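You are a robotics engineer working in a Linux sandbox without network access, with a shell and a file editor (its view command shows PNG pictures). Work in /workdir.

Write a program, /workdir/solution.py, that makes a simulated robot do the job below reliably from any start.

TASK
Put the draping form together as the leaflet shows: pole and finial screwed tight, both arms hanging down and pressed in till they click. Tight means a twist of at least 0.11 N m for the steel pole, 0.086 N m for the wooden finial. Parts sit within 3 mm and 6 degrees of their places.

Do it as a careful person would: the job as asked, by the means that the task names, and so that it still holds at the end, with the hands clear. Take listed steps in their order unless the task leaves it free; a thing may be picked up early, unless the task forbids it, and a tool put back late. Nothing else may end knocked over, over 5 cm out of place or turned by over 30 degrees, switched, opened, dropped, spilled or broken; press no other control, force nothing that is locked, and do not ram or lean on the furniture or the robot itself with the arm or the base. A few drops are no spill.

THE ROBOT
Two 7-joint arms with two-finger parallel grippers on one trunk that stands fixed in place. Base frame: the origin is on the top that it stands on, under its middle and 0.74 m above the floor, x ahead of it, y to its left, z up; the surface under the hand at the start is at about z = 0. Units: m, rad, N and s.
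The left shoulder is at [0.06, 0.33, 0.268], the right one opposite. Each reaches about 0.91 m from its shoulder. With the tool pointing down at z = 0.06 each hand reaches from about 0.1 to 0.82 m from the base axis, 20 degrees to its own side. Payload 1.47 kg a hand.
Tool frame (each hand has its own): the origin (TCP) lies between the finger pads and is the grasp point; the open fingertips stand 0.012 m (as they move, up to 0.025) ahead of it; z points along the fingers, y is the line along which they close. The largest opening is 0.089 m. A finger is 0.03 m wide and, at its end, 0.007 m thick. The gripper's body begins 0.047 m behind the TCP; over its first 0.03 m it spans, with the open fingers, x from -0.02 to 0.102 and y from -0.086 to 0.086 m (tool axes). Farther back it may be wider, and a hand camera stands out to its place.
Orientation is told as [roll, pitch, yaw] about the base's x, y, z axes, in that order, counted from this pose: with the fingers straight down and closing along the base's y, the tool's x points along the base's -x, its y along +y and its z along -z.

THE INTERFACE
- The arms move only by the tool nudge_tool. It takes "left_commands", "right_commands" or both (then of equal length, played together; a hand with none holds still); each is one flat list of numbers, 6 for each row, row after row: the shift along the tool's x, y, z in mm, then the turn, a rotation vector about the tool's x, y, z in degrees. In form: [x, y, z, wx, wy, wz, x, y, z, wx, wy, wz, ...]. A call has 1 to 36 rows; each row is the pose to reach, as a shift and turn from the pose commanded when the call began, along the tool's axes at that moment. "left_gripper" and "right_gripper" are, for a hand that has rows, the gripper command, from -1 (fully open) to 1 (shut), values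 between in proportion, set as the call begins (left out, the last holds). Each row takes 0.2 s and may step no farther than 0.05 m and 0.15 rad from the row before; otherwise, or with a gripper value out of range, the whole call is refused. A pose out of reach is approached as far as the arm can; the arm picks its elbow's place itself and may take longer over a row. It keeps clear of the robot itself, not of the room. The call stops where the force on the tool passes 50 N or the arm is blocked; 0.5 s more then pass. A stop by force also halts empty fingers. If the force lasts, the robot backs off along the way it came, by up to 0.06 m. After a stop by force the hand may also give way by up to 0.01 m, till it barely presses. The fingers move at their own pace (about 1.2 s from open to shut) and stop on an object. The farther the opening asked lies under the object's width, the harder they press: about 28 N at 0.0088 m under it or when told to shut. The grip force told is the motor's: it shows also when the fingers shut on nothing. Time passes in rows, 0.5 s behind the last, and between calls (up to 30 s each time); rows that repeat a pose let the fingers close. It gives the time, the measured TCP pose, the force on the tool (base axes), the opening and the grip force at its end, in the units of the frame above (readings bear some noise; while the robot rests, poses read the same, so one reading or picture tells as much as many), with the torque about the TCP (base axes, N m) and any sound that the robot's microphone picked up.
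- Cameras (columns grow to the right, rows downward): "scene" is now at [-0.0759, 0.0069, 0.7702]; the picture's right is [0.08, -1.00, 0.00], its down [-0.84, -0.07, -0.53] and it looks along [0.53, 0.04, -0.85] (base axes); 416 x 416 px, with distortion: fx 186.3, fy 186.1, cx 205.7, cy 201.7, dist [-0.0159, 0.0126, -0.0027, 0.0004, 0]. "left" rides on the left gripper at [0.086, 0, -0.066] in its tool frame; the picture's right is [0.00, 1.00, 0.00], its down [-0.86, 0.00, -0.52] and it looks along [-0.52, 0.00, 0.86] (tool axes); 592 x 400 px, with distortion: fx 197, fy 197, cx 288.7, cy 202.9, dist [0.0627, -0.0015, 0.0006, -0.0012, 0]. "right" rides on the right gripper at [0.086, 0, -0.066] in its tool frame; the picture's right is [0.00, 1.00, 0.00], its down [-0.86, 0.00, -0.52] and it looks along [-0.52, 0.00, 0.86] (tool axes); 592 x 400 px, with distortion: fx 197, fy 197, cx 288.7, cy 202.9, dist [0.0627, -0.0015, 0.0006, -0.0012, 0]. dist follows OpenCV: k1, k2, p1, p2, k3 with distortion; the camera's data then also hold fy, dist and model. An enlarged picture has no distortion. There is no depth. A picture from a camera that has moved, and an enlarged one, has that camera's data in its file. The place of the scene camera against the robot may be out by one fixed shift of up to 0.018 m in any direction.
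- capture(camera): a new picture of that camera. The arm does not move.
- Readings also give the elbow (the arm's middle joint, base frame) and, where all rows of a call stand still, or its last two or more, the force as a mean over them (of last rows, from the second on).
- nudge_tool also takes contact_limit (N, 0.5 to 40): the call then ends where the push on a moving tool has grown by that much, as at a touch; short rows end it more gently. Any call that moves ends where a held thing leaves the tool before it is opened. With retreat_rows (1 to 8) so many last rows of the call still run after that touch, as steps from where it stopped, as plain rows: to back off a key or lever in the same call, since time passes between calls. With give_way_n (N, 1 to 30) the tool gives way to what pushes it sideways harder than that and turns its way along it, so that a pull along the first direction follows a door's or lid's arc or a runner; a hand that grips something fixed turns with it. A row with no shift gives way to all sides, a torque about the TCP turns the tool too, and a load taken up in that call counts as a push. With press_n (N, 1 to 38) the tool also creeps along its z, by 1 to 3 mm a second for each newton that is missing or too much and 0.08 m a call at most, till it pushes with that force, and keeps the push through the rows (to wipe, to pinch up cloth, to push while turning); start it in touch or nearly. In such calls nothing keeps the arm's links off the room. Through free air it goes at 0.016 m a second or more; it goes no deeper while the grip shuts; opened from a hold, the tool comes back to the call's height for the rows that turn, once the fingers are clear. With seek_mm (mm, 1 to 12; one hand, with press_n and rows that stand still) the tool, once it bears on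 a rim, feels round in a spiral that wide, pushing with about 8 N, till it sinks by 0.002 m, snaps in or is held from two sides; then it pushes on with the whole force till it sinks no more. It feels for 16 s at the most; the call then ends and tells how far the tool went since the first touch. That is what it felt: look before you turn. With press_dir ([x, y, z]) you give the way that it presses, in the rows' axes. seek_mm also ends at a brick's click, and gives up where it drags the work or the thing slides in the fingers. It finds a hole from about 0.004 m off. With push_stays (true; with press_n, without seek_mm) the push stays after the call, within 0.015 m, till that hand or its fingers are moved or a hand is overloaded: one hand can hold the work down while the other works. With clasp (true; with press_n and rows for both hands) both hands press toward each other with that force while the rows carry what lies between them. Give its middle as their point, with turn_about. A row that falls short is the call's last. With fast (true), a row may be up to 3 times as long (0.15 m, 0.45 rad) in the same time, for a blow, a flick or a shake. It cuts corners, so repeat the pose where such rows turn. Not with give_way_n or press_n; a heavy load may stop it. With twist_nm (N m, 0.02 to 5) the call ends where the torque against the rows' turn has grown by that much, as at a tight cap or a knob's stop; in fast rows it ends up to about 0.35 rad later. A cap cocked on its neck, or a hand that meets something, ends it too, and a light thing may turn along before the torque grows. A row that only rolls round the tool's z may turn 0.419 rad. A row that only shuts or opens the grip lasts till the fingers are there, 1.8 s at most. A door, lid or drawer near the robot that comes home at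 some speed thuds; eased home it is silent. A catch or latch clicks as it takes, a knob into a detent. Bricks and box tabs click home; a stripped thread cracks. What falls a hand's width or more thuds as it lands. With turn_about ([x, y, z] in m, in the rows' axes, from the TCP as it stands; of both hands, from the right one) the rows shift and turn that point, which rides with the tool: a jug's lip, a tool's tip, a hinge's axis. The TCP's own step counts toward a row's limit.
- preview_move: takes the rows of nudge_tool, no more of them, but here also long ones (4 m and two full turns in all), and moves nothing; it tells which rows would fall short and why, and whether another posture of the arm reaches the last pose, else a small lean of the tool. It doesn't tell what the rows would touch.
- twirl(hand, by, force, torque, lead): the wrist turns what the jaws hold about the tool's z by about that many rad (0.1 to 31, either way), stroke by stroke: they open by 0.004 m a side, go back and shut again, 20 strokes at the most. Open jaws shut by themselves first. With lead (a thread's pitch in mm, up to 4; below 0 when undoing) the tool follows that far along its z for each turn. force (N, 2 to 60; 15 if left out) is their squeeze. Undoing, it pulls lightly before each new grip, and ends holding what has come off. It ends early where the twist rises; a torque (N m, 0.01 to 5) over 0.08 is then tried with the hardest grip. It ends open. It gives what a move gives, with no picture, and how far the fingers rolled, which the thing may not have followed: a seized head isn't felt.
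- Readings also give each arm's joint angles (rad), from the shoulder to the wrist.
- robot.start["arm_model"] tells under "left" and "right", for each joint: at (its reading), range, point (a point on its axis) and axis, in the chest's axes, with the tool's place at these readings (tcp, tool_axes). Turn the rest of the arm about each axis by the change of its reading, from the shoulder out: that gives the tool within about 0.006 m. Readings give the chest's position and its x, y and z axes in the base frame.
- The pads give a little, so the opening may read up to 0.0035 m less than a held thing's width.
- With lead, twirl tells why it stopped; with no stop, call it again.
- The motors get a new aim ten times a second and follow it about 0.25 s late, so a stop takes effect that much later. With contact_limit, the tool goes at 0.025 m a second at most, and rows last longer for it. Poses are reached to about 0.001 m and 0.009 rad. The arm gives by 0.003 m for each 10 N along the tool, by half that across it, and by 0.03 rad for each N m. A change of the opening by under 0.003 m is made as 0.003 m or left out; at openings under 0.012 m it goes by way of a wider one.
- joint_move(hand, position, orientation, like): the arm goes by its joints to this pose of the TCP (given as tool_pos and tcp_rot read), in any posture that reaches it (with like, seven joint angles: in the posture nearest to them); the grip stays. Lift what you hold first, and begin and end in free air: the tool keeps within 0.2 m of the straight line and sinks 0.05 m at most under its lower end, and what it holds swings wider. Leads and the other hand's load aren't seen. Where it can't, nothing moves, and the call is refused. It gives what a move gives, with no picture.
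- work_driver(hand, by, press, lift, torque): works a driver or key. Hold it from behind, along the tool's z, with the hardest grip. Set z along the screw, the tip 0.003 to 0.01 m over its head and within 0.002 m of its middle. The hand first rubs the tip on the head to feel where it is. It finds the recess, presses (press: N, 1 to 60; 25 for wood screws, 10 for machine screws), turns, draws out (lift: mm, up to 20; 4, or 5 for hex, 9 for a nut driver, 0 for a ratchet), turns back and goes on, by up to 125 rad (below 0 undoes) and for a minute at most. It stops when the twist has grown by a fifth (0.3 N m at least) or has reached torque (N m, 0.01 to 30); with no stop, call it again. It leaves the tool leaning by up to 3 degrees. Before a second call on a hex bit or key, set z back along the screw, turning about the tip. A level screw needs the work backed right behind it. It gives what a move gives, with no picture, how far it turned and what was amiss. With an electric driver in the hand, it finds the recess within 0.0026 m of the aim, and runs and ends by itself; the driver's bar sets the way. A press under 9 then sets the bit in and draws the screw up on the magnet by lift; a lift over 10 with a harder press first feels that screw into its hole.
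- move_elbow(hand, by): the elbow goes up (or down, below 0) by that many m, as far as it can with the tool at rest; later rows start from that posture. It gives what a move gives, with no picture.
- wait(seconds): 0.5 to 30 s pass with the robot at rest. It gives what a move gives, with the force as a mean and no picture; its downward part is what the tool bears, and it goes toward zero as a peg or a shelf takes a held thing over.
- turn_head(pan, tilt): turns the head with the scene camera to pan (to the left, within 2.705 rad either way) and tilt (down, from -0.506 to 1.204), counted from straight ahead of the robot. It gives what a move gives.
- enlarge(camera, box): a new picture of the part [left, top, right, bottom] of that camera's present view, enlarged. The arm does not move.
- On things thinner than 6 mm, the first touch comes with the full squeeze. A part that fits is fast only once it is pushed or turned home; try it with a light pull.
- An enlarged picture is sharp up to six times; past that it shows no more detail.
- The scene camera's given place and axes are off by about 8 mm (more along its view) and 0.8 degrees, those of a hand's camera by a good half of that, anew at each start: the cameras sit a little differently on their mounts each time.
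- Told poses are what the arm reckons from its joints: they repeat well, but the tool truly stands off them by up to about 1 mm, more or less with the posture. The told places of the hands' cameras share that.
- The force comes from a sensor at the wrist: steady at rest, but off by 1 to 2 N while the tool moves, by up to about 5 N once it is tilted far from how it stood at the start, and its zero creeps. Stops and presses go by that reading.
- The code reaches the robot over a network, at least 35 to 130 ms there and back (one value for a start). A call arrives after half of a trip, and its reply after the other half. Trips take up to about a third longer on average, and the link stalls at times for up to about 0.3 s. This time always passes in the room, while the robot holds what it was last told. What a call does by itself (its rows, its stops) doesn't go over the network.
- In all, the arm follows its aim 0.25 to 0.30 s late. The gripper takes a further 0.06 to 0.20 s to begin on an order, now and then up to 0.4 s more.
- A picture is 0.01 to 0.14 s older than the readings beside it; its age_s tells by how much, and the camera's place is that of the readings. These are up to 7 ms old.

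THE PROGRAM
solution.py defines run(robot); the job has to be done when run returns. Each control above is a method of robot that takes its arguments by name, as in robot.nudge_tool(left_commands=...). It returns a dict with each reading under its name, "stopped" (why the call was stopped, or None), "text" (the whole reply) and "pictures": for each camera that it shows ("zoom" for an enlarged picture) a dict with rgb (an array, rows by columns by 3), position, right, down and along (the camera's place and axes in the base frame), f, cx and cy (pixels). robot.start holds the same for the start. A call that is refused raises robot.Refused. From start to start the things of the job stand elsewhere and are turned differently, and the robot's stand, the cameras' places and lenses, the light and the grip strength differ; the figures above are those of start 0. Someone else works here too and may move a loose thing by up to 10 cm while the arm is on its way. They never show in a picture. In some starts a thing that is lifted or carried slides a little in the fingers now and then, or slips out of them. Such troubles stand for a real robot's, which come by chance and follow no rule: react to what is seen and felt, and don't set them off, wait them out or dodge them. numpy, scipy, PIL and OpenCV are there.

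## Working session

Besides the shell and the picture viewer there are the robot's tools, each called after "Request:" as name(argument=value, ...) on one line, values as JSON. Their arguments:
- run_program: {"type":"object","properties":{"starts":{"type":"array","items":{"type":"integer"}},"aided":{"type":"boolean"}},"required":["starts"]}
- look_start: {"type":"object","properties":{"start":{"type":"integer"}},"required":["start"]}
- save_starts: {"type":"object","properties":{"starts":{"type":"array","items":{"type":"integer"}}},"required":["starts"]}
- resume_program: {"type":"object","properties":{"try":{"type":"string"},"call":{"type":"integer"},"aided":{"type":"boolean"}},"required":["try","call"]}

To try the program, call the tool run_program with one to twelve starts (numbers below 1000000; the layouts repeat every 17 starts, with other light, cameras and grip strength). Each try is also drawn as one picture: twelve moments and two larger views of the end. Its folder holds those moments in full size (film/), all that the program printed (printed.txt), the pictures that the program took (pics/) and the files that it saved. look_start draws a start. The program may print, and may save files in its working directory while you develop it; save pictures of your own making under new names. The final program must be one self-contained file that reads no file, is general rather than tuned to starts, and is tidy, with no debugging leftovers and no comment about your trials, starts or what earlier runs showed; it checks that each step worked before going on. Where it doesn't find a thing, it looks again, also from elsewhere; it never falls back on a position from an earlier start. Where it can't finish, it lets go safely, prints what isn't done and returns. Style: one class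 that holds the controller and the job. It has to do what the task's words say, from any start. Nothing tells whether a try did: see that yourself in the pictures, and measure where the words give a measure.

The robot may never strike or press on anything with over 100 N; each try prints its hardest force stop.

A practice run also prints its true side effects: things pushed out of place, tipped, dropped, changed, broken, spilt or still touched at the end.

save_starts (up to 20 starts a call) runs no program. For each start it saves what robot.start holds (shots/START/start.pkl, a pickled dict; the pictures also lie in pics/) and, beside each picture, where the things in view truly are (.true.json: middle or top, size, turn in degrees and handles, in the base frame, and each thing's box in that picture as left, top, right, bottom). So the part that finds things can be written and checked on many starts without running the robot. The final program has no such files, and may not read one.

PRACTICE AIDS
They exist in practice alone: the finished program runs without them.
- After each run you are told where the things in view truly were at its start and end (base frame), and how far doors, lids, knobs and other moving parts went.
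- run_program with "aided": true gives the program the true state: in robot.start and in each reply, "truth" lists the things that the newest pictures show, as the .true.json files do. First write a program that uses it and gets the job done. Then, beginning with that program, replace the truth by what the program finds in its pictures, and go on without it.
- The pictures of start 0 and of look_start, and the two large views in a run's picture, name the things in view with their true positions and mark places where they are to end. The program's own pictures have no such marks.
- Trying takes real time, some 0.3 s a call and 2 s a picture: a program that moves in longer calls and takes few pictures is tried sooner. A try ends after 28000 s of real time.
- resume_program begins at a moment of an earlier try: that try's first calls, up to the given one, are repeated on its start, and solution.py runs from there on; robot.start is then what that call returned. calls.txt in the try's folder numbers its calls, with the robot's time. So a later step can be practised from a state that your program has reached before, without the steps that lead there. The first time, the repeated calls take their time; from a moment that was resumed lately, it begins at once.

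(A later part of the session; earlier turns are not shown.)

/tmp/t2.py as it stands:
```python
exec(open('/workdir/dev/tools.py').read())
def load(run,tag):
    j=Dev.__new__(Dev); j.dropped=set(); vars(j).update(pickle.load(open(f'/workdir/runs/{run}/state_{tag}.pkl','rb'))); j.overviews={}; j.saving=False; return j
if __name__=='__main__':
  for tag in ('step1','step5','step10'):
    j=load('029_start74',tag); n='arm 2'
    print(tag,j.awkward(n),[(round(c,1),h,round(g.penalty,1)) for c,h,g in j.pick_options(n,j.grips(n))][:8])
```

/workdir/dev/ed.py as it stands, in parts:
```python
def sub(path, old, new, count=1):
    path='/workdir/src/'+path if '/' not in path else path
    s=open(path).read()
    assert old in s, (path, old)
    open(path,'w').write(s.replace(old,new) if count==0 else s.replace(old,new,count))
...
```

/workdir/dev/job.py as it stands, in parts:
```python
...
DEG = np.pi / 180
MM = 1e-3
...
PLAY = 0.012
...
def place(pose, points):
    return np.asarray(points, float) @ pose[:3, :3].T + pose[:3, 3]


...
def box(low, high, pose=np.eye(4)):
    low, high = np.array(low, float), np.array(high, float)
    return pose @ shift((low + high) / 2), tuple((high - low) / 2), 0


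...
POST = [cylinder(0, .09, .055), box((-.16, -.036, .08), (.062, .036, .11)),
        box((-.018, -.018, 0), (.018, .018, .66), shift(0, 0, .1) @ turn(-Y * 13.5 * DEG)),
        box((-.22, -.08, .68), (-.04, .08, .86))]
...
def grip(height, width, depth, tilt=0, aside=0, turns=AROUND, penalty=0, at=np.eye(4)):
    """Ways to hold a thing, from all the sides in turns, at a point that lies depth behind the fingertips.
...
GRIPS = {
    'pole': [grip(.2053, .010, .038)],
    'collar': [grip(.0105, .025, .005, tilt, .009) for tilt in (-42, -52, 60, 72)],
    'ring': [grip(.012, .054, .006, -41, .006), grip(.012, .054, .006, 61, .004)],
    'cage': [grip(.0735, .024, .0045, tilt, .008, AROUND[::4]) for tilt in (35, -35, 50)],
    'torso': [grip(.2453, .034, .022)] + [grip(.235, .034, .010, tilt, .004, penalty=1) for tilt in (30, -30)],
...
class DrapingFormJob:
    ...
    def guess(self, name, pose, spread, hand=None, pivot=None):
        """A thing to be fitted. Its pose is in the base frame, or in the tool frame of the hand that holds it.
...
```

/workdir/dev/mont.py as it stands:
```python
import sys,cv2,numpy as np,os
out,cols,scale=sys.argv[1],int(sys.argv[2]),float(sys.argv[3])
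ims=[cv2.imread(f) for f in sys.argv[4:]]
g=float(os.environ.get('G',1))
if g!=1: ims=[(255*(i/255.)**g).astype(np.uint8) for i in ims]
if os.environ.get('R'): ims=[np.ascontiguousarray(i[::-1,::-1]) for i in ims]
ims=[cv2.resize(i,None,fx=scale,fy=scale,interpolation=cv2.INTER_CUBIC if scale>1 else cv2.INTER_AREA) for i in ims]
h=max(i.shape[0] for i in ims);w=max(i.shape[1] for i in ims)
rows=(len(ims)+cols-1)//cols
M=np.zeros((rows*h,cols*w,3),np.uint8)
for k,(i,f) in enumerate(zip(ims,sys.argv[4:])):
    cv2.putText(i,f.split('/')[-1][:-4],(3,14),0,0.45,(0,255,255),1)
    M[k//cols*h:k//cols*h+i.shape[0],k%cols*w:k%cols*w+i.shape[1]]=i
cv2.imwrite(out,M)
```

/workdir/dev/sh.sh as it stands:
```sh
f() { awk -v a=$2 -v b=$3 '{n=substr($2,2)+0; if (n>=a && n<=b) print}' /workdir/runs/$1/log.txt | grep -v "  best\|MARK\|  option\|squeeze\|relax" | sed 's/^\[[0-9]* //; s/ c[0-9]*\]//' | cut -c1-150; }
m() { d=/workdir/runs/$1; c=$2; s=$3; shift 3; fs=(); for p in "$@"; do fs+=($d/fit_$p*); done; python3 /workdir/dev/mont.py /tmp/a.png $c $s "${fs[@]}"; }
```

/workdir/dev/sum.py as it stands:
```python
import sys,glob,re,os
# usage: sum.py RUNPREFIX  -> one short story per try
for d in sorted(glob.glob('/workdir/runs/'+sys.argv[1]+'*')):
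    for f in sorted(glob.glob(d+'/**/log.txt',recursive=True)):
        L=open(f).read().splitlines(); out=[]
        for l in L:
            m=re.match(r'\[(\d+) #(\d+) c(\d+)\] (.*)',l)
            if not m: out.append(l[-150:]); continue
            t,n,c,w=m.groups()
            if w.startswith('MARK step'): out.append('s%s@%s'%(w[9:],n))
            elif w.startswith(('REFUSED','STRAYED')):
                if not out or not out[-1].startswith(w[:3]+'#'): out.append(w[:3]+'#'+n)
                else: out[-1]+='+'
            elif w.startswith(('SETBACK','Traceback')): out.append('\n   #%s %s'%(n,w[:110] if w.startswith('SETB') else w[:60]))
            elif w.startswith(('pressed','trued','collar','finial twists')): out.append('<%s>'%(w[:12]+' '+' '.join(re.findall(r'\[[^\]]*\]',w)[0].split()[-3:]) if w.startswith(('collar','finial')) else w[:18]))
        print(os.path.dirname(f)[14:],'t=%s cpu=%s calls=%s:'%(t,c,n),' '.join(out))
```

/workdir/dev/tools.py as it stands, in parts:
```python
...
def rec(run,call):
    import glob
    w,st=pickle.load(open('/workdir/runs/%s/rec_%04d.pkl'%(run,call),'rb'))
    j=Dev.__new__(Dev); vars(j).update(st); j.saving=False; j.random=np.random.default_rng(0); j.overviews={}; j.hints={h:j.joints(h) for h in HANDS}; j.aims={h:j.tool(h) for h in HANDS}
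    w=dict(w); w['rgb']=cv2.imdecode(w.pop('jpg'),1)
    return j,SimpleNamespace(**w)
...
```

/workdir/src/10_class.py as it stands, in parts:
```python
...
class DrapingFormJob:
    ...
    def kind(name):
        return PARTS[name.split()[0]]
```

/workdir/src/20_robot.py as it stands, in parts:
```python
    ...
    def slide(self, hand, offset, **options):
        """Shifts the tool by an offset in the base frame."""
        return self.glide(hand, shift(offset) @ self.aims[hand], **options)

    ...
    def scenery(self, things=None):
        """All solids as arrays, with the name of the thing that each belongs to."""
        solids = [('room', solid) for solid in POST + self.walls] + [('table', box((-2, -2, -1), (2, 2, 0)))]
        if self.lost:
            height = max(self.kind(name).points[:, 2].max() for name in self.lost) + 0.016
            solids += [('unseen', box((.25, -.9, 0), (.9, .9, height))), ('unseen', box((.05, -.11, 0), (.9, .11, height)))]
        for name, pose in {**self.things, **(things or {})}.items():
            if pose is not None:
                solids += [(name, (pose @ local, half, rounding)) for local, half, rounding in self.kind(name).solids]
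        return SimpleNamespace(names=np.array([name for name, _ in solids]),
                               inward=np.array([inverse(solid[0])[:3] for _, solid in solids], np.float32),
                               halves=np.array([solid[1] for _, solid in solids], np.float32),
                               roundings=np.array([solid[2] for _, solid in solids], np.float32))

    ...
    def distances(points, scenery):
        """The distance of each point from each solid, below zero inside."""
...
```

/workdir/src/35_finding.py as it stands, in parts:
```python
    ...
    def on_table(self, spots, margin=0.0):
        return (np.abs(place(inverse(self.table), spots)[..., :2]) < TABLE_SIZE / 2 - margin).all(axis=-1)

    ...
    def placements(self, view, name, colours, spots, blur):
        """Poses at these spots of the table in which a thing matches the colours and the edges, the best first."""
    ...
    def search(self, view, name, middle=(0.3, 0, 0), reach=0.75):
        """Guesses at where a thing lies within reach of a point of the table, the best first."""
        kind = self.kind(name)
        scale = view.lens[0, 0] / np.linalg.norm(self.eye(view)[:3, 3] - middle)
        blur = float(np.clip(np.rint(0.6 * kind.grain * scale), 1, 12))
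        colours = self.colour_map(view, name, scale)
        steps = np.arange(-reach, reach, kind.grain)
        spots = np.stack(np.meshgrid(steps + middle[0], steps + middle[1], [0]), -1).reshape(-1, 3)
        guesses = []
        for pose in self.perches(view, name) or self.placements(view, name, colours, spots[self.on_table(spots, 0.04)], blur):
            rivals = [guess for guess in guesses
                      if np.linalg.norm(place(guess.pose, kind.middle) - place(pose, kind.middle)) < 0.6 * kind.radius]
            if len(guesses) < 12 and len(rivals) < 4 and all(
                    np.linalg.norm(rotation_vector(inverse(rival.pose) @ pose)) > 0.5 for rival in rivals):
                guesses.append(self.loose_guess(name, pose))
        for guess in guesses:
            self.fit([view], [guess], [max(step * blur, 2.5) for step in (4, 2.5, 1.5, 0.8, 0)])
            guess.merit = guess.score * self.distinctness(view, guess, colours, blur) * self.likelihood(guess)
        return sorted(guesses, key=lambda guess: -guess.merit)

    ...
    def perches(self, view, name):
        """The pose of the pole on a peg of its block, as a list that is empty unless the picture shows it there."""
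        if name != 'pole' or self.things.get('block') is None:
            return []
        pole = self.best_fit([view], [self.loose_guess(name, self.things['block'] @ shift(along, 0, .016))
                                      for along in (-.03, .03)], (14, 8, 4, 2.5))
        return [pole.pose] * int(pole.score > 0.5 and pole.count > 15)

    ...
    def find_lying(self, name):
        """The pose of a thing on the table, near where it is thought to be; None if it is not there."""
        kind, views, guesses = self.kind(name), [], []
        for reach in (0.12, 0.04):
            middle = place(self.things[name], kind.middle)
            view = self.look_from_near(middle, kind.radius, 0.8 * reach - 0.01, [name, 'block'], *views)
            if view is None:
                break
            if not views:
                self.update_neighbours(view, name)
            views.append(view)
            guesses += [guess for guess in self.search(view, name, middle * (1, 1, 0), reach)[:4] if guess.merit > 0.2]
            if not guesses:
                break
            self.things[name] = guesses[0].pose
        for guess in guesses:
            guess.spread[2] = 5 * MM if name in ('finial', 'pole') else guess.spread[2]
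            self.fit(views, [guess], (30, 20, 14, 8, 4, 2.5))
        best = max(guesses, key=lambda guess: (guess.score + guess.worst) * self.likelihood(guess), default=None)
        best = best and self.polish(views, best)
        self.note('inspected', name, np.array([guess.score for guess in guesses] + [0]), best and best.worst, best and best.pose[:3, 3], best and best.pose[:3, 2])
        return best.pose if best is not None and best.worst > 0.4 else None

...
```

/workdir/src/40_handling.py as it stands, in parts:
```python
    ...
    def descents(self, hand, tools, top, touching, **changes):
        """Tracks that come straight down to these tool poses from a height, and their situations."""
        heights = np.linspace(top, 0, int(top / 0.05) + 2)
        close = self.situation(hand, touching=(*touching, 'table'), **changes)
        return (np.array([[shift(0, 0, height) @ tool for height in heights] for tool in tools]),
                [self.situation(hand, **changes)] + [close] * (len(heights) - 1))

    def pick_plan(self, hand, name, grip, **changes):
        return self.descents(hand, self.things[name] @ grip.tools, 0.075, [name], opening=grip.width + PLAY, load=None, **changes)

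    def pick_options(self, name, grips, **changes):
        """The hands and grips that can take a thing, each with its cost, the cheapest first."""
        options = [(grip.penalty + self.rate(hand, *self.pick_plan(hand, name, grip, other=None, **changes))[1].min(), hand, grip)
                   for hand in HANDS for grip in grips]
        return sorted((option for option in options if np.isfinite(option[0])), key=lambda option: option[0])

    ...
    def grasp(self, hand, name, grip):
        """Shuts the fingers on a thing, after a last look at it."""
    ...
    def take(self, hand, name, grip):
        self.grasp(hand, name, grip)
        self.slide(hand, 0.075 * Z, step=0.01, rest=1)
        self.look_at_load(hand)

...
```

View /tmp/a.png

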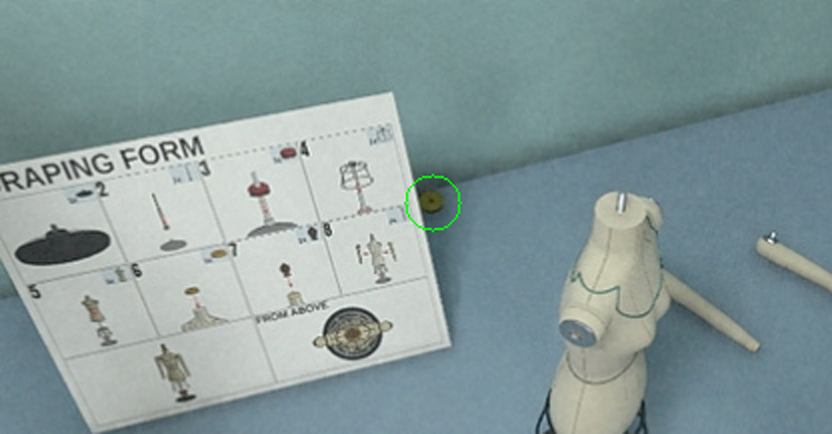

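```bash
cd /workdir; cat > /tmp/e.py <<'EOF'
exec(open('/workdir/dev/ed.py').read())
sub('35_finding.py', '''        guesses = []
        for pose in self.perches(view, name) or self.placements(view, name, colours, spots[self.on_table(spots, 0.04)], blur):''',
'''        spots, guesses = spots[self.on_table(spots, 0 if name in self.dropped else 0.04)], []
        for pose in self.perches(view, name) or self.placements(view, name, colours, spots, blur):''')
sub('35_finding.py', '''            guess.spread[2] = 5 * MM if name in ('finial', 'pole') else guess.spread[2]
''', '''            guess.spread[2] = 5 * MM if name in ('finial', 'pole') else guess.spread[2]
            if name in self.dropped and self.distances(place(guess.pose, kind.points), self.scenery({name: None}))[:, :-1].min() < 0:
                guess.spread[2:5] = np.maximum(guess.spread[2:5], (5 * MM, 6 * DEG, 6 * DEG))
''')
sub('20_robot.py', "solids = [('room', solid) for solid in POST + self.walls] + [('table', box((-2, -2, -1), (2, 2, 0)))]", "solids = [('room', solid) for solid in POST + self.walls]")
sub('20_robot.py', "        return SimpleNamespace(names=np.array([name for name, _ in solids]),", "        solids.append(('table', box((-2, -2, -1), (2, 2, 0))))\n        return SimpleNamespace(names=np.array([name for name, _ in solids]),")
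sub('20_robot.py', '"""All solids as arrays, with the name of the thing that each belongs to."""', '"""All solids as arrays, the table last, with the name of the thing that each belongs to."""')
sub('40_handling.py', '''        return self.descents(hand, self.things[name] @ grip.tools, 0.075, [name], opening=grip.width + PLAY, load=None, **changes)
''', '''        return self.descents(hand, self.things[name] @ grip.tools, self.lift(name), [name],
                             opening=grip.width + PLAY, load=None, **changes)

    def lift(self, name):
        """How far a thing has to be lifted to come free; a cage that has fallen round the pole has to clear its tip."""
        return 0.25 if name == 'cage' and np.linalg.norm((self.things[name] - self.things['foot'])[:2, 3]) < 0.065 else 0.075
''')
sub('40_handling.py', '''        self.grasp(hand, name, grip)
        self.slide(hand, 0.075 * Z, step=0.01, rest=1)
''', '''        lift = self.lift(name)
        self.grasp(hand, name, grip)
        self.slide(hand, lift * Z, step=0.01, rest=1)
''')
EOF
python3 /tmp/e.py; python3 dev/build.py dev/devbase.py dev/e8.py;  rm -rf /tmp/src_034; cp -r src /tmp/src_034; cat > /tmp/t4.py <<'EOF'
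exec(open('/tmp/t2.py').read().split("if __name__")[0])
j=load('033_start3','setback_5_2'); j.girths={}
print(j.dropped,j.lift('cage'),[(round(c,1),h) for c,h,g in j.pick_options('cage',GRIPS['cage'])])
for call in (524,538):
    j,v=rec('033_start3',call); j.dropped={'cage'}; import glob
    R=sorted(int(f[-8:-4]) for f in glob.glob('/workdir/runs/033_start3/rec_*.pkl')); v0=rec('033_start3',R[R.index(call)-1])[1]
    V=[v0,v]; j.look_from_near=lambda *a,**k: V.pop(0)
    print(j.find_lying('cage')[:3])
EOF
python3 /tmp/t4.py
```

```text
{'cage', 'pole', 'ring'} 0.25 []
[840 #0 c9] inspected cage [0.7641 0.6301 0.7693 0.7648 0] 0.7434 [0.2561 -0.0372 0.0073] [-0.0178 0.1193 0.9927]
[[ 0.3817 -0.9241 -0.0178  0.2561]
 [ 0.9185  0.3771  0.1193 -0.0372]
 [-0.1035 -0.0619  0.9927  0.0073]]
[860 #0 c17] inspected cage [0.6435 0.5545 0.6941 0.4417 0] 0.7181 [0.2555 -0.0369 0.0094] [-0.0072 0.1443 0.9895]
[[ 0.9918 -0.1273 -0.0072  0.2555]
 [ 0.127   0.9814  0.1443 -0.0369]
 [-0.0113 -0.144   0.9895  0.0094]]
```

Request:
run_program(starts=[81,82,83,84,86,91])

```text
start 81: the program ran to its end; ended at 1509 s after 968 calls; force stops 0; side effects: none; picture: runs/034_start81/film.png
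truly, at the start (base frame, m): cast iron foot middle [0.204, 0.064, 0.022], turned 147.0 degrees; ring pincushion middle [0.431, -0.018, 0.012], turned -178.0 degrees; skirt cage middle [0.419, 0.403, 0.039], turned -87.0 degrees; linen torso middle [0.416, -0.205, 0.131], turned 125.0 degrees; neck plate middle [0.421, 0.065, 0.005], turned 19.0 degrees; steel pole middle [0.275, 0.304, 0.119], turned -125.0 degrees; padded arm middle [0.075, -0.181, 0.016], turned 28.0 degrees; padded arm middle [0.185, -0.205, 0.016], turned 56.0 degrees; draping form leaflet middle [0.677, 0.15, 0.133], turned -114.0 degrees; peg block middle [0.258, 0.28, 0.015], turned -125.0 degrees
truly, at the end (base frame, m): cast iron foot middle [0.204, 0.065, 0.022], turned 146.0 degrees; ring pincushion middle [0.204, 0.066, 0.058], turned -156.0 degrees; skirt cage middle [0.204, 0.065, 0.132], turned 130.0 degrees; linen torso middle [0.205, 0.064, 0.302], turned -38.0 degrees; neck plate middle [0.208, 0.064, 0.42], turned 103.0 degrees; steel pole middle [0.204, 0.065, 0.133], turned -168.0 degrees; wooden finial middle [0.209, 0.063, 0.445], turned -114.0 degrees; padded arm middle [0.147, 0.111, 0.282], turned -128.0 degrees; padded arm middle [0.264, 0.018, 0.279], turned 52.0 degrees
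making room: the finial slipped out of the fingers
making room: the fingers did not close on the finial as they should
making room: the fingers did not close on the finial as they should
making room: the fingers did not close on the finial as they should
making room: the fingers did not close on the finial as they should
making room: the fingers did not close on the finial as they should
making room: the finial slipped out of the fingers
The draping form is put together.

start 82: the program ran to its end; ended at 1305 s after 791 calls; force stops 0; side effects: none; picture: runs/034_start82/film.png
truly, at the start (base frame, m): cast iron foot middle [0.355, -0.089, 0.022], turned 45.0 degrees; ring pincushion middle [0.33, 0.06, 0.012], turned -41.0 degrees; skirt cage middle [0.245, 0.161, 0.039], turned -49.0 degrees; linen torso middle [0.562, -0.181, 0.131], turned -49.0 degrees; neck plate middle [0.214, -0.176, 0.005], turned 151.0 degrees; steel pole middle [0.173, 0.006, 0.119], turned -82.0 degrees; wooden finial middle [0.171, 0.071, 0.015], turned 5.0 degrees; padded arm middle [0.464, -0.459, 0.016], turned 80.0 degrees; padded arm middle [0.358, -0.345, 0.016], turned 113.0 degrees; draping form leaflet middle [0.505, 0.246, 0.133], turned -69.0 degrees; peg block middle [0.177, -0.024, 0.015], turned -82.0 degrees
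truly, at the end (base frame, m): cast iron foot middle [0.356, -0.087, 0.022], turned 44.0 degrees; ring pincushion middle [0.356, -0.087, 0.058], turned -74.0 degrees; skirt cage middle [0.356, -0.088, 0.131], turned 31.0 degrees; linen torso middle [0.354, -0.085, 0.302], turned -99.0 degrees; neck plate middle [0.354, -0.083, 0.42], turned -56.0 degrees; steel pole middle [0.356, -0.087, 0.133], turned -103.0 degrees; wooden finial middle [0.354, -0.082, 0.445], turned -135.0 degrees; padded arm middle [0.367, -0.011, 0.279], turned 171.0 degrees; padded arm middle [0.341, -0.16, 0.282], turned -9.0 degrees
the cage: the cage slipped out of the fingers
The draping form is put together.

start 83: the program ran to its end; ended at 1274 s after 743 calls; force stops 0; side effects: none; picture: runs/034_start83/film.png
truly, at the start (base frame, m): cast iron foot middle [0.364, -0.08, 0.022], turned 131.0 degrees; ring pincushion middle [0.296, 0.087, 0.012], turned -165.0 degrees; skirt cage middle [0.222, 0.196, 0.039], turned -37.0 degrees; linen torso middle [0.598, -0.102, 0.131], turned -141.0 degrees; neck plate middle [0.426, 0.083, 0.005], turned -93.0 degrees; steel pole middle [0.129, 0.027, 0.119], turned -45.0 degrees; wooden finial middle [0.497, 0.017, 0.015], turned -47.0 degrees; padded arm middle [0.455, -0.405, 0.016], turned 77.0 degrees; padded arm middle [0.396, -0.223, 0.016], turned 129.0 degrees; draping form leaflet middle [0.434, 0.37, 0.133], turned -60.0 degrees; peg block middle [0.15, 0.005, 0.015], turned -45.0 degrees
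truly, at the end (base frame, m): cast iron foot middle [0.364, -0.08, 0.022], turned 131.0 degrees; ring pincushion middle [0.364, -0.08, 0.058], turned 142.0 degrees; skirt cage middle [0.364, -0.08, 0.131], turned 78.0 degrees; linen torso middle [0.361, -0.081, 0.302], turned -121.0 degrees; neck plate middle [0.36, -0.083, 0.42], turned -98.0 degrees; wooden finial middle [0.36, -0.082, 0.445], turned -172.0 degrees; padded arm middle [0.323, -0.145, 0.279], turned -31.0 degrees; padded arm middle [0.398, -0.015, 0.282], turned 149.0 degrees
The draping form is put together.

start 84: the program ran to its end; ended at 1556 s after 928 calls; force stops 0; side effects: none; picture: runs/034_start84/film.png
truly, at the start (base frame, m): cast iron foot middle [0.171, 0.086, 0.022], turned 73.0 degrees; ring pincushion middle [0.406, 0.254, 0.012], turned -150.0 degrees; skirt cage middle [0.485, 0.423, 0.039], turned -121.0 degrees; linen torso middle [0.431, -0.05, 0.131], turned 28.0 degrees; neck plate middle [0.189, 0.252, 0.005], turned 15.0 degrees; steel pole middle [0.303, 0.401, 0.119], turned -103.0 degrees; wooden finial middle [0.198, 0.253, 0.022], turned 92.0 degrees; padded arm middle [0.149, -0.123, 0.016], turned 95.0 degrees; padded arm middle [0.339, -0.168, 0.016], turned 83.0 degrees; peg block middle [0.297, 0.372, 0.015], turned -103.0 degrees; draping form leaflet middle [0.698, 0.316, 0.133], turned -112.0 degrees
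truly, at the end (base frame, m): cast iron foot middle [0.175, 0.09, 0.022], turned 75.0 degrees; ring pincushion middle [0.174, 0.09, 0.058], turned 120.0 degrees; skirt cage middle [0.175, 0.09, 0.131], turned 142.0 degrees; linen torso middle [0.174, 0.091, 0.302], turned -50.0 degrees; neck plate middle [0.174, 0.094, 0.42], turned -133.0 degrees; steel pole middle [0.175, 0.09, 0.133], turned -158.0 degrees; wooden finial middle [0.174, 0.095, 0.445], turned -172.0 degrees; padded arm middle [0.223, 0.034, 0.282], turned 40.0 degrees; padded arm middle [0.126, 0.149, 0.279], turned -140.0 degrees
the torso: the torso did not go down on to its seat
the first arm: the arm 1 is not where it was
The draping form is put together.

start 86: the program ran to its end; ended at 1894 s after 1169 calls; force stops 0; side effects: none; picture: runs/034_start86/film.png
truly, at the start (base frame, m): cast iron foot middle [0.283, 0.123, 0.022], turned -177.0 degrees; ring pincushion middle [0.409, 0.193, 0.012], turned -77.0 degrees; skirt cage middle [0.401, 0.407, 0.039], turned -98.0 degrees; linen torso middle [0.264, -0.075, 0.131], turned -119.0 degrees; neck plate middle [0.123, -0.035, 0.005], turned -103.0 degrees; steel pole middle [0.244, 0.361, 0.119], turned -116.0 degrees; wooden finial middle [0.144, 0.079, 0.015], turned 69.0 degrees; padded arm middle [0.212, -0.294, 0.016], turned 100.0 degrees; padded arm middle [0.089, -0.169, 0.016], turned 78.0 degrees; draping form leaflet middle [0.628, 0.2, 0.133], turned -114.0 degrees; peg block middle [0.231, 0.334, 0.015], turned -116.0 degrees
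truly, at the end (base frame, m): cast iron foot middle [0.282, 0.118, 0.022], turned -172.0 degrees; ring pincushion middle [0.282, 0.118, 0.058], turned -2.0 degrees; skirt cage middle [0.282, 0.118, 0.131], turned -47.0 degrees; linen torso middle [0.285, 0.12, 0.302], turned 103.0 degrees; neck plate middle [0.287, 0.121, 0.42], turned 87.0 degrees; steel pole middle [0.282, 0.118, 0.133], turned -99.0 degrees; wooden finial middle [0.288, 0.121, 0.445], turned -2.0 degrees; padded arm middle [0.299, 0.046, 0.281], turned 13.0 degrees; padded arm middle [0.265, 0.192, 0.28], turned -167.0 degrees
screwing the pole on: the pole is out of reach
screwing the pole on: the pole was out of reach
screwing the pole on: the pole was out of reach
the torso: the torso did not go down on to its seat
the neck plate: the plate is not where it was
the neck plate: the plate slipped out of the fingers
the neck plate: the plate was not found
the neck plate: the plate was not found
the neck plate: the plate slipped out of the fingers
the neck plate: the plate slipped out of the fingers
The draping form is put together.

start 91: the program ran to its end; ended at 2742 s after 1761 calls; force stops 0; side effects: none; picture: runs/034_start91/film.png
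truly, at the start (base frame, m): cast iron foot middle [0.176, 0.084, 0.022], turned -94.0 degrees; ring pincushion middle [0.377, 0.151, 0.012], turned -116.0 degrees; skirt cage middle [0.409, 0.381, 0.039], turned -135.0 degrees; linen torso middle [0.367, -0.108, 0.131], turned -105.0 degrees; neck plate middle [0.144, -0.045, 0.005], turned 148.0 degrees; steel pole middle [0.246, 0.294, 0.119], turned -137.0 degrees; wooden finial middle [0.187, 0.364, 0.013], turned -17.0 degrees; padded arm middle [0.112, -0.236, 0.016], turned 81.0 degrees; padded arm middle [0.185, -0.156, 0.016], turned 94.0 degrees; draping form leaflet middle [0.628, 0.2, 0.133], turned -114.0 degrees; peg block middle [0.224, 0.273, 0.015], turned -137.0 degrees
truly, at the end (base frame, m): cast iron foot middle [0.167, 0.084, 0.022], turned -97.0 degrees; ring pincushion middle [0.167, 0.084, 0.058], turned -123.0 degrees; skirt cage middle [0.168, 0.083, 0.132], turned 82.0 degrees; linen torso middle [0.166, 0.085, 0.302], turned 135.0 degrees; neck plate middle [0.163, 0.085, 0.42], turned 44.0 degrees; steel pole middle [0.167, 0.084, 0.133], turned -123.0 degrees; wooden finial middle [0.163, 0.085, 0.445], turned -86.0 degrees; padded arm middle [0.112, -0.236, 0.016], turned 81.0 degrees; padded arm middle [0.114, 0.139, 0.279], turned -135.0 degrees
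the pincushion: the ring is not where it was
the pincushion: the ring slipped out of the fingers
the cage: the cage slipped out of the fingers
the finial: the finial could not be stood up
the first arm: the peg of arm 1 did not go into its socket
the first arm: arm 1 did not click
the first arm: arm 1 did not click
the first arm: arm 1 did not click
the second arm: the fingers were held up on their way to the arm 2
the second arm: the fingers were held up on their way to the arm 2
the second arm: the fingers were held up on their way to the arm 2
the second arm: the fingers were held up on their way to the arm 2
the second arm: the fingers were held up on their way to the arm 2
the second arm: the fingers were held up on their way to the arm 2
the second arm: the fingers were held up on their way to the arm 2
the second arm: the fingers were held up on their way to the arm 2
the second arm: the fingers were held up on their way to the arm 2
the second arm: the fingers were held up on their way to the arm 2
the second arm: the fingers were held up on their way to the arm 2
the second arm: the fingers were held up on their way to the arm 2
the second arm: the fingers were held up on their way to the arm 2
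the second arm: the fingers were held up on their way to the arm 2
Not done: the second arm
```

```bash
cd /workdir; python3 dev/sum.py 034 | cut -c1-210 | grep -v "held up on their way to the arm 2$" ; source dev/sh.sh; grep -n "inspected arm\|spin \|held up" runs/034_start91/log.txt | head -20 | cut -c1-170
```

```text
034_start81 t=1505 cpu=198 calls=964: s0@82 s1@99 s2@146 <collar 31 [0 0 0.1561 0.1782]> s3@169 s4@243 s5@293 
   #321 SETBACK making room the finial slipped out of the fingers 
   #353 SETBACK making room the fingers did not close on the finial as they should 
   #382 SETBACK making room the fingers did not close on the finial as they should 
   #412 SETBACK making room the fingers did not close on the finial as they should 
   #442 SETBACK making room the fingers did not close on the finial as they should 
   #473 SETBACK making room the fingers did not close on the finial as they should 
   #505 SETBACK making room the finial slipped out of the fingers s6@546 s7@595 s8@645 <finial twist 0.1 0.15 0.15]> s9@703 <pressed True 0.632> s10@828 <pressed True 0.874> s11@961
034_start82 t=1299 cpu=184 calls=784: s0@81 s1@99 s2@150 <collar 34 [0 0.1388 0.1587 0.1738]> s3@177 s4@232 
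   #257 SETBACK the cage the cage slipped out of the fingers s5@307 s6@365 s7@414 s8@472 <finial twist 0 0.16 0.24]> s9@537 <pressed True 0.740> s10@659 REF#705++ <pressed True 0.432> s11@782
034_start83 t=1270 cpu=185 calls=742: s0@84 s1@166 <trued up 1.07 [5.0> s2@221 <collar 31 [0 0.1046 0.1548 0.1664]> s3@245 s4@302 s5@349 s6@355 s7@402 s8@445 <finial twist 0.13 0.21 0.25]> s9@506 <pressed True 
034_start84 t=1551 cpu=230 calls=920: s0@90 s1@141 <trued up 0.7357 [-> s2@198 <collar 35 [0 -0.0511 0.172 0.2178]> s3@233 s4@292 s5@340 s6@381 REF#417+ 
   #496 SETBACK the torso the torso did not go down on to its seat s7@530 s8@577 <finial twist 0.06 0.24 0.24]> s9@642 
   #683 SETBACK the first arm the arm 1 is not where it was <pressed True -0.07> s10@790 STR#830 REF#830+ STR#844 REF#844 STR#845 REF#845 STR#846 <pressed True 0.290> s11@919
034_start86 t=1891 cpu=282 calls=1161: s0@94 s1@182 
   #195 SETBACK screwing the pole on the pole is out of reach 
   #206 SETBACK screwing the pole on the pole was out of reach 
   #241 SETBACK screwing the pole on the pole was out of reach s2@291 <collar 43 [0 0 0.1803 0.1533]> s3@314 s4@368 s5@418 s6@424 
   #522 SETBACK the torso the torso did not go down on to its seat s7@550 
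   #575 SETBACK the neck plate the plate is not where it was 
   #612 SETBACK the neck plate the plate slipped out of the fingers 
   #669 SETBACK the neck plate the plate was not found 
   #722 SETBACK the neck plate the plate was not found 
   #772 SETBACK the neck plate the plate slipped out of the fingers 
   #800 SETBACK the neck plate the plate slipped out of the fingers s8@851 <finial twist 0.07 0.19 0.2]> s9@910 REF#958++ <pressed True 0.698> s10@1039 <pressed True 0.800> s11@1159
034_start91 t=2736 cpu=574 calls=1747: s0@88 s1@138 s2@192 <collar 40 [0 0.0344 0.1809 0.1988]> s3@219 
   #243 SETBACK the pincushion the ring is not where it was 
   #270 SETBACK the pincushion the ring slipped out of the fingers s4@324 
   #349 SETBACK the cage the cage slipped out of the fingers s5@398 s6@413 s7@469 s8@515 
   #534 SETBACK the finial the finial could not be stood up REF#565++ STR#572 REF#572 STR#576 <finial twist 0.07 0.18 0.23]> s9@664 
   #803 SETBACK the first arm the peg of arm 1 did not go into its socket <pressed False 0.08> 
   #889 SETBACK the first arm arm 1 did not click <pressed False -7.6> 
   #1043 SETBACK the first arm arm 1 did not click <pressed False -4.7> 
   #1125 SETBACK the first arm arm 1 did not click REF#1185++ STR#1190+ <pressed True -0.28> s10@1263 
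   #1309 SETBACK the second arm the fingers were held up on their way to the arm 2 REF#1310 STR#1330 
   #1342 SETBACK the second arm the fingers were held up on their way to the arm 2 
   #1374 SETBACK the second arm the fingers were held up on their way to the arm 2 
   #1410 SETBACK the second arm the fingers were held up on their way to the arm 2 
   #1440 SETBACK the second arm the fingers were held up on their way to the arm 2 
   #1472 SETBACK the second arm the fingers were held up on their way to the arm 2 
   #1505 SETBACK the second arm the fingers were held up on their way to the arm 2 
   #1540 SETBACK the second arm the fingers were held up on their way to the arm 2 
   #1575 SETBACK the second arm the fingers were held up on their way to the arm 2 
   #1611 SETBACK the second arm the fingers were held up on their way to the arm 2 
   #1648 SETBACK the second arm the fingers were held up on their way to the arm 2 REF#1649 
   #1682 SETBACK the second arm the fingers were held up on their way to the arm 2 
   #1712 SETBACK the second arm the fingers were held up on their way to the arm 2 
326:[1109 #684 c158] inspected arm 1 [0.7905 0.76 0.4724 0.5653 0.7638 0.702 0.5378 0.4924 0] 0.6556 [0.2593 -0.1548 0.0249] [0.0572 -0.5374 0.8414]
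327:[1109 #684 c164]   spin right 2.64 1.309 0
328:[1109 #684 c169]   spin left 2.193 None None
409:[1438 #922 c211] inspected arm 1 [0.6458 0.5821 0.4954 0.5074 0.653 0.6062 0.4694 0.4914 0] 0.7486 [0.3481 -0.0493 0.0313] [0.0018 -0.018 0.9998]
410:[1438 #922 c216]   spin right 1.698 0 1
411:[1438 #922 c222]   spin left 2.223 1.571 1
537:[1750 #1154 c258] inspected arm 1 [0.8385 0.7383 0.4504 0.4343 0.842 0.7303 0.4235 0.446 0] 0.8336 [0.4747 0.2633 0.0255] [0.4369 0.2272 0.8703]
538:[1750 #1154 c264]   spin right 2.455 -1.571 0
539:[1750 #1154 c266]   spin left -1.357 None None
598:[1931 #1283 c297] inspected arm 2 [0.7271 0.7264 0.4395 0.4375 0.7264 0.7348 0.4261 0.4511 0] 0.7487 [0.1865 -0.2516 0.024] [-0.0678 -0.5826 0.81]
599:[1931 #1283 c303]   spin right 2.411 -3.142 1
609:[1990 #1309 c313] SETBACK the second arm the fingers were held up on their way to the arm 2
616:[2013 #1328 c320] inspected arm 2 [0.8549 0.7764 0.5041 0.5065 0.8676 0.801 0.5546 0.4711 0] 0.8067 [0.1838 -0.2521 0.0247] [-0.0742 -0.6095 0.7893]
617:[2013 #1328 c324]   spin right 1.871 0 1
623:[2044 #1342 c328] SETBACK the second arm the fingers were held up on their way to the arm 2
629:[2066 #1361 c334] inspected arm 2 [0.7303 0.6457 0.5284 0.4376 0.7128 0.6969 0.51 0.4857 0] 0.7194 [0.1883 -0.2347 0.0238] [0.1453 0.7393 0.6576]
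630:[2066 #1361 c338]   spin right 1.875 0 1
635:[2089 #1374 c340] SETBACK the second arm the fingers were held up on their way to the arm 2
641:[2120 #1395 c352] inspected arm 2 [0.6741 0.6471 0.3804 0.399 0.6887 0.7194 0.4185 0.4787 0] 0.7033 [0.1847 -0.252 0.0233] [-0.061 -0.5712 0.8185]
642:[2120 #1395 c357]   spin right 2.329 0 0
```

```bash
cd /workdir; ls; ls src; wc -l src/*; ls runs | tail -20; python3 dev/sum.py 034 | head -150
```

```text
dev
pics
runs
shots
solution.py
src
start0
00_head.py
05_shapes.py
07_parts.py
10_class.py
20_robot.py
30_vision.py
35_finding.py
40_handling.py
60_job.py
70_arms.py
80_run.py
   121 src/00_head.py
    38 src/05_shapes.py
   165 src/07_parts.py
    37 src/10_class.py
   448 src/20_robot.py
   317 src/30_vision.py
   323 src/35_finding.py
   370 src/40_handling.py
   321 src/60_job.py
   244 src/70_arms.py
    63 src/80_run.py
  2447 total
028_start69
028_start70
028_start77
028_start78
029_start72
029_start74
029_start75
029_start76
029_start79
030_start72
031_start72
032_start72
033_start0
033_start3
034_start81
034_start82
034_start83
034_start84
034_start86
034_start91
034_start81 t=1505 cpu=198 calls=964: s0@82 s1@99 s2@146 <collar 31 [0 0 0.1561 0.1782]> s3@169 s4@243 s5@293 
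   #321 SETBACK making room the finial slipped out of the fingers 
   #353 SETBACK making room the fingers did not close on the finial as they should 
   #382 SETBACK making room the fingers did not close on the finial as they should 
   #412 SETBACK making room the fingers did not close on the finial as they should 
   #442 SETBACK making room the fingers did not close on the finial as they should 
   #473 SETBACK making room the fingers did not close on the finial as they should 
   #505 SETBACK making room the finial slipped out of the fingers s6@546 s7@595 s8@645 <finial twist 0.1 0.15 0.15]> s9@703 <pressed True 0.632> s10@828 <pressed True 0.874> s11@961
034_start82 t=1299 cpu=184 calls=784: s0@81 s1@99 s2@150 <collar 34 [0 0.1388 0.1587 0.1738]> s3@177 s4@232 
   #257 SETBACK the cage the cage slipped out of the fingers s5@307 s6@365 s7@414 s8@472 <finial twist 0 0.16 0.24]> s9@537 <pressed True 0.740> s10@659 REF#705++ <pressed True 0.432> s11@782
034_start83 t=1270 cpu=185 calls=742: s0@84 s1@166 <trued up 1.07 [5.0> s2@221 <collar 31 [0 0.1046 0.1548 0.1664]> s3@245 s4@302 s5@349 s6@355 s7@402 s8@445 <finial twist 0.13 0.21 0.25]> s9@506 <pressed True 0.763> s10@623 <pressed True 0.336> s11@741
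034_start84 t=1551 cpu=230 calls=920: s0@90 s1@141 <trued up 0.7357 [-> s2@198 <collar 35 [0 -0.0511 0.172 0.2178]> s3@233 s4@292 s5@340 s6@381 REF#417+ 
   #496 SETBACK the torso the torso did not go down on to its seat s7@530 s8@577 <finial twist 0.06 0.24 0.24]> s9@642 
   #683 SETBACK the first arm the arm 1 is not where it was <pressed True -0.07> s10@790 STR#830 REF#830+ STR#844 REF#844 STR#845 REF#845 STR#846 <pressed True 0.290> s11@919
034_start86 t=1891 cpu=282 calls=1161: s0@94 s1@182 
   #195 SETBACK screwing the pole on the pole is out of reach 
   #206 SETBACK screwing the pole on the pole was out of reach 
   #241 SETBACK screwing the pole on the pole was out of reach s2@291 <collar 43 [0 0 0.1803 0.1533]> s3@314 s4@368 s5@418 s6@424 
   #522 SETBACK the torso the torso did not go down on to its seat s7@550 
   #575 SETBACK the neck plate the plate is not where it was 
   #612 SETBACK the neck plate the plate slipped out of the fingers 
   #669 SETBACK the neck plate the plate was not found 
   #722 SETBACK the neck plate the plate was not found 
   #772 SETBACK the neck plate the plate slipped out of the fingers 
   #800 SETBACK the neck plate the plate slipped out of the fingers s8@851 <finial twist 0.07 0.19 0.2]> s9@910 REF#958++ <pressed True 0.698> s10@1039 <pressed True 0.800> s11@1159
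034_start91 t=2736 cpu=574 calls=1747: s0@88 s1@138 s2@192 <collar 40 [0 0.0344 0.1809 0.1988]> s3@219 
   #243 SETBACK the pincushion the ring is not where it was 
   #270 SETBACK the pincushion the ring slipped out of the fingers s4@324 
   #349 SETBACK the cage the cage slipped out of the fingers s5@398 s6@413 s7@469 s8@515 
   #534 SETBACK the finial the finial could not be stood up REF#565++ STR#572 REF#572 STR#576 <finial twist 0.07 0.18 0.23]> s9@664 
   #803 SETBACK the first arm the peg of arm 1 did not go into its socket <pressed False 0.08> 
   #889 SETBACK the first arm arm 1 did not click <pressed False -7.6> 
   #1043 SETBACK the first arm arm 1 did not click <pressed False -4.7> 
   #1125 SETBACK the first arm arm 1 did not click REF#1185++ STR#1190+ <pressed True -0.28> s10@1263 
   #1309 SETBACK the second arm the fingers were held up on their way to the arm 2 REF#1310 STR#1330 
   #1342 SETBACK the second arm the fingers were held up on their way to the arm 2 
   #1374 SETBACK the second arm the fingers were held up on their way to the arm 2 
   #1410 SETBACK the second arm the fingers were held up on their way to the arm 2 
   #1440 SETBACK the second arm the fingers were held up on their way to the arm 2 
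   #1472 SETBACK the second arm the fingers were held up on their way to the arm 2 
   #1505 SETBACK the second arm the fingers were held up on their way to the arm 2 
   #1540 SETBACK the second arm the fingers were held up on their way to the arm 2 
   #1575 SETBACK the second arm the fingers were held up on their way to the arm 2 
   #1611 SETBACK the second arm the fingers were held up on their way to the arm 2 
   #1648 SETBACK the second arm the fingers were held up on their way to the arm 2 REF#1649 
   #1682 SETBACK the second arm the fingers were held up on their way to the arm 2 
   #1712 SETBACK the second arm the fingers were held up on their way to the arm 2 
   #1746 SETBACK the second arm the fingers were held up on their way to the arm 2
```

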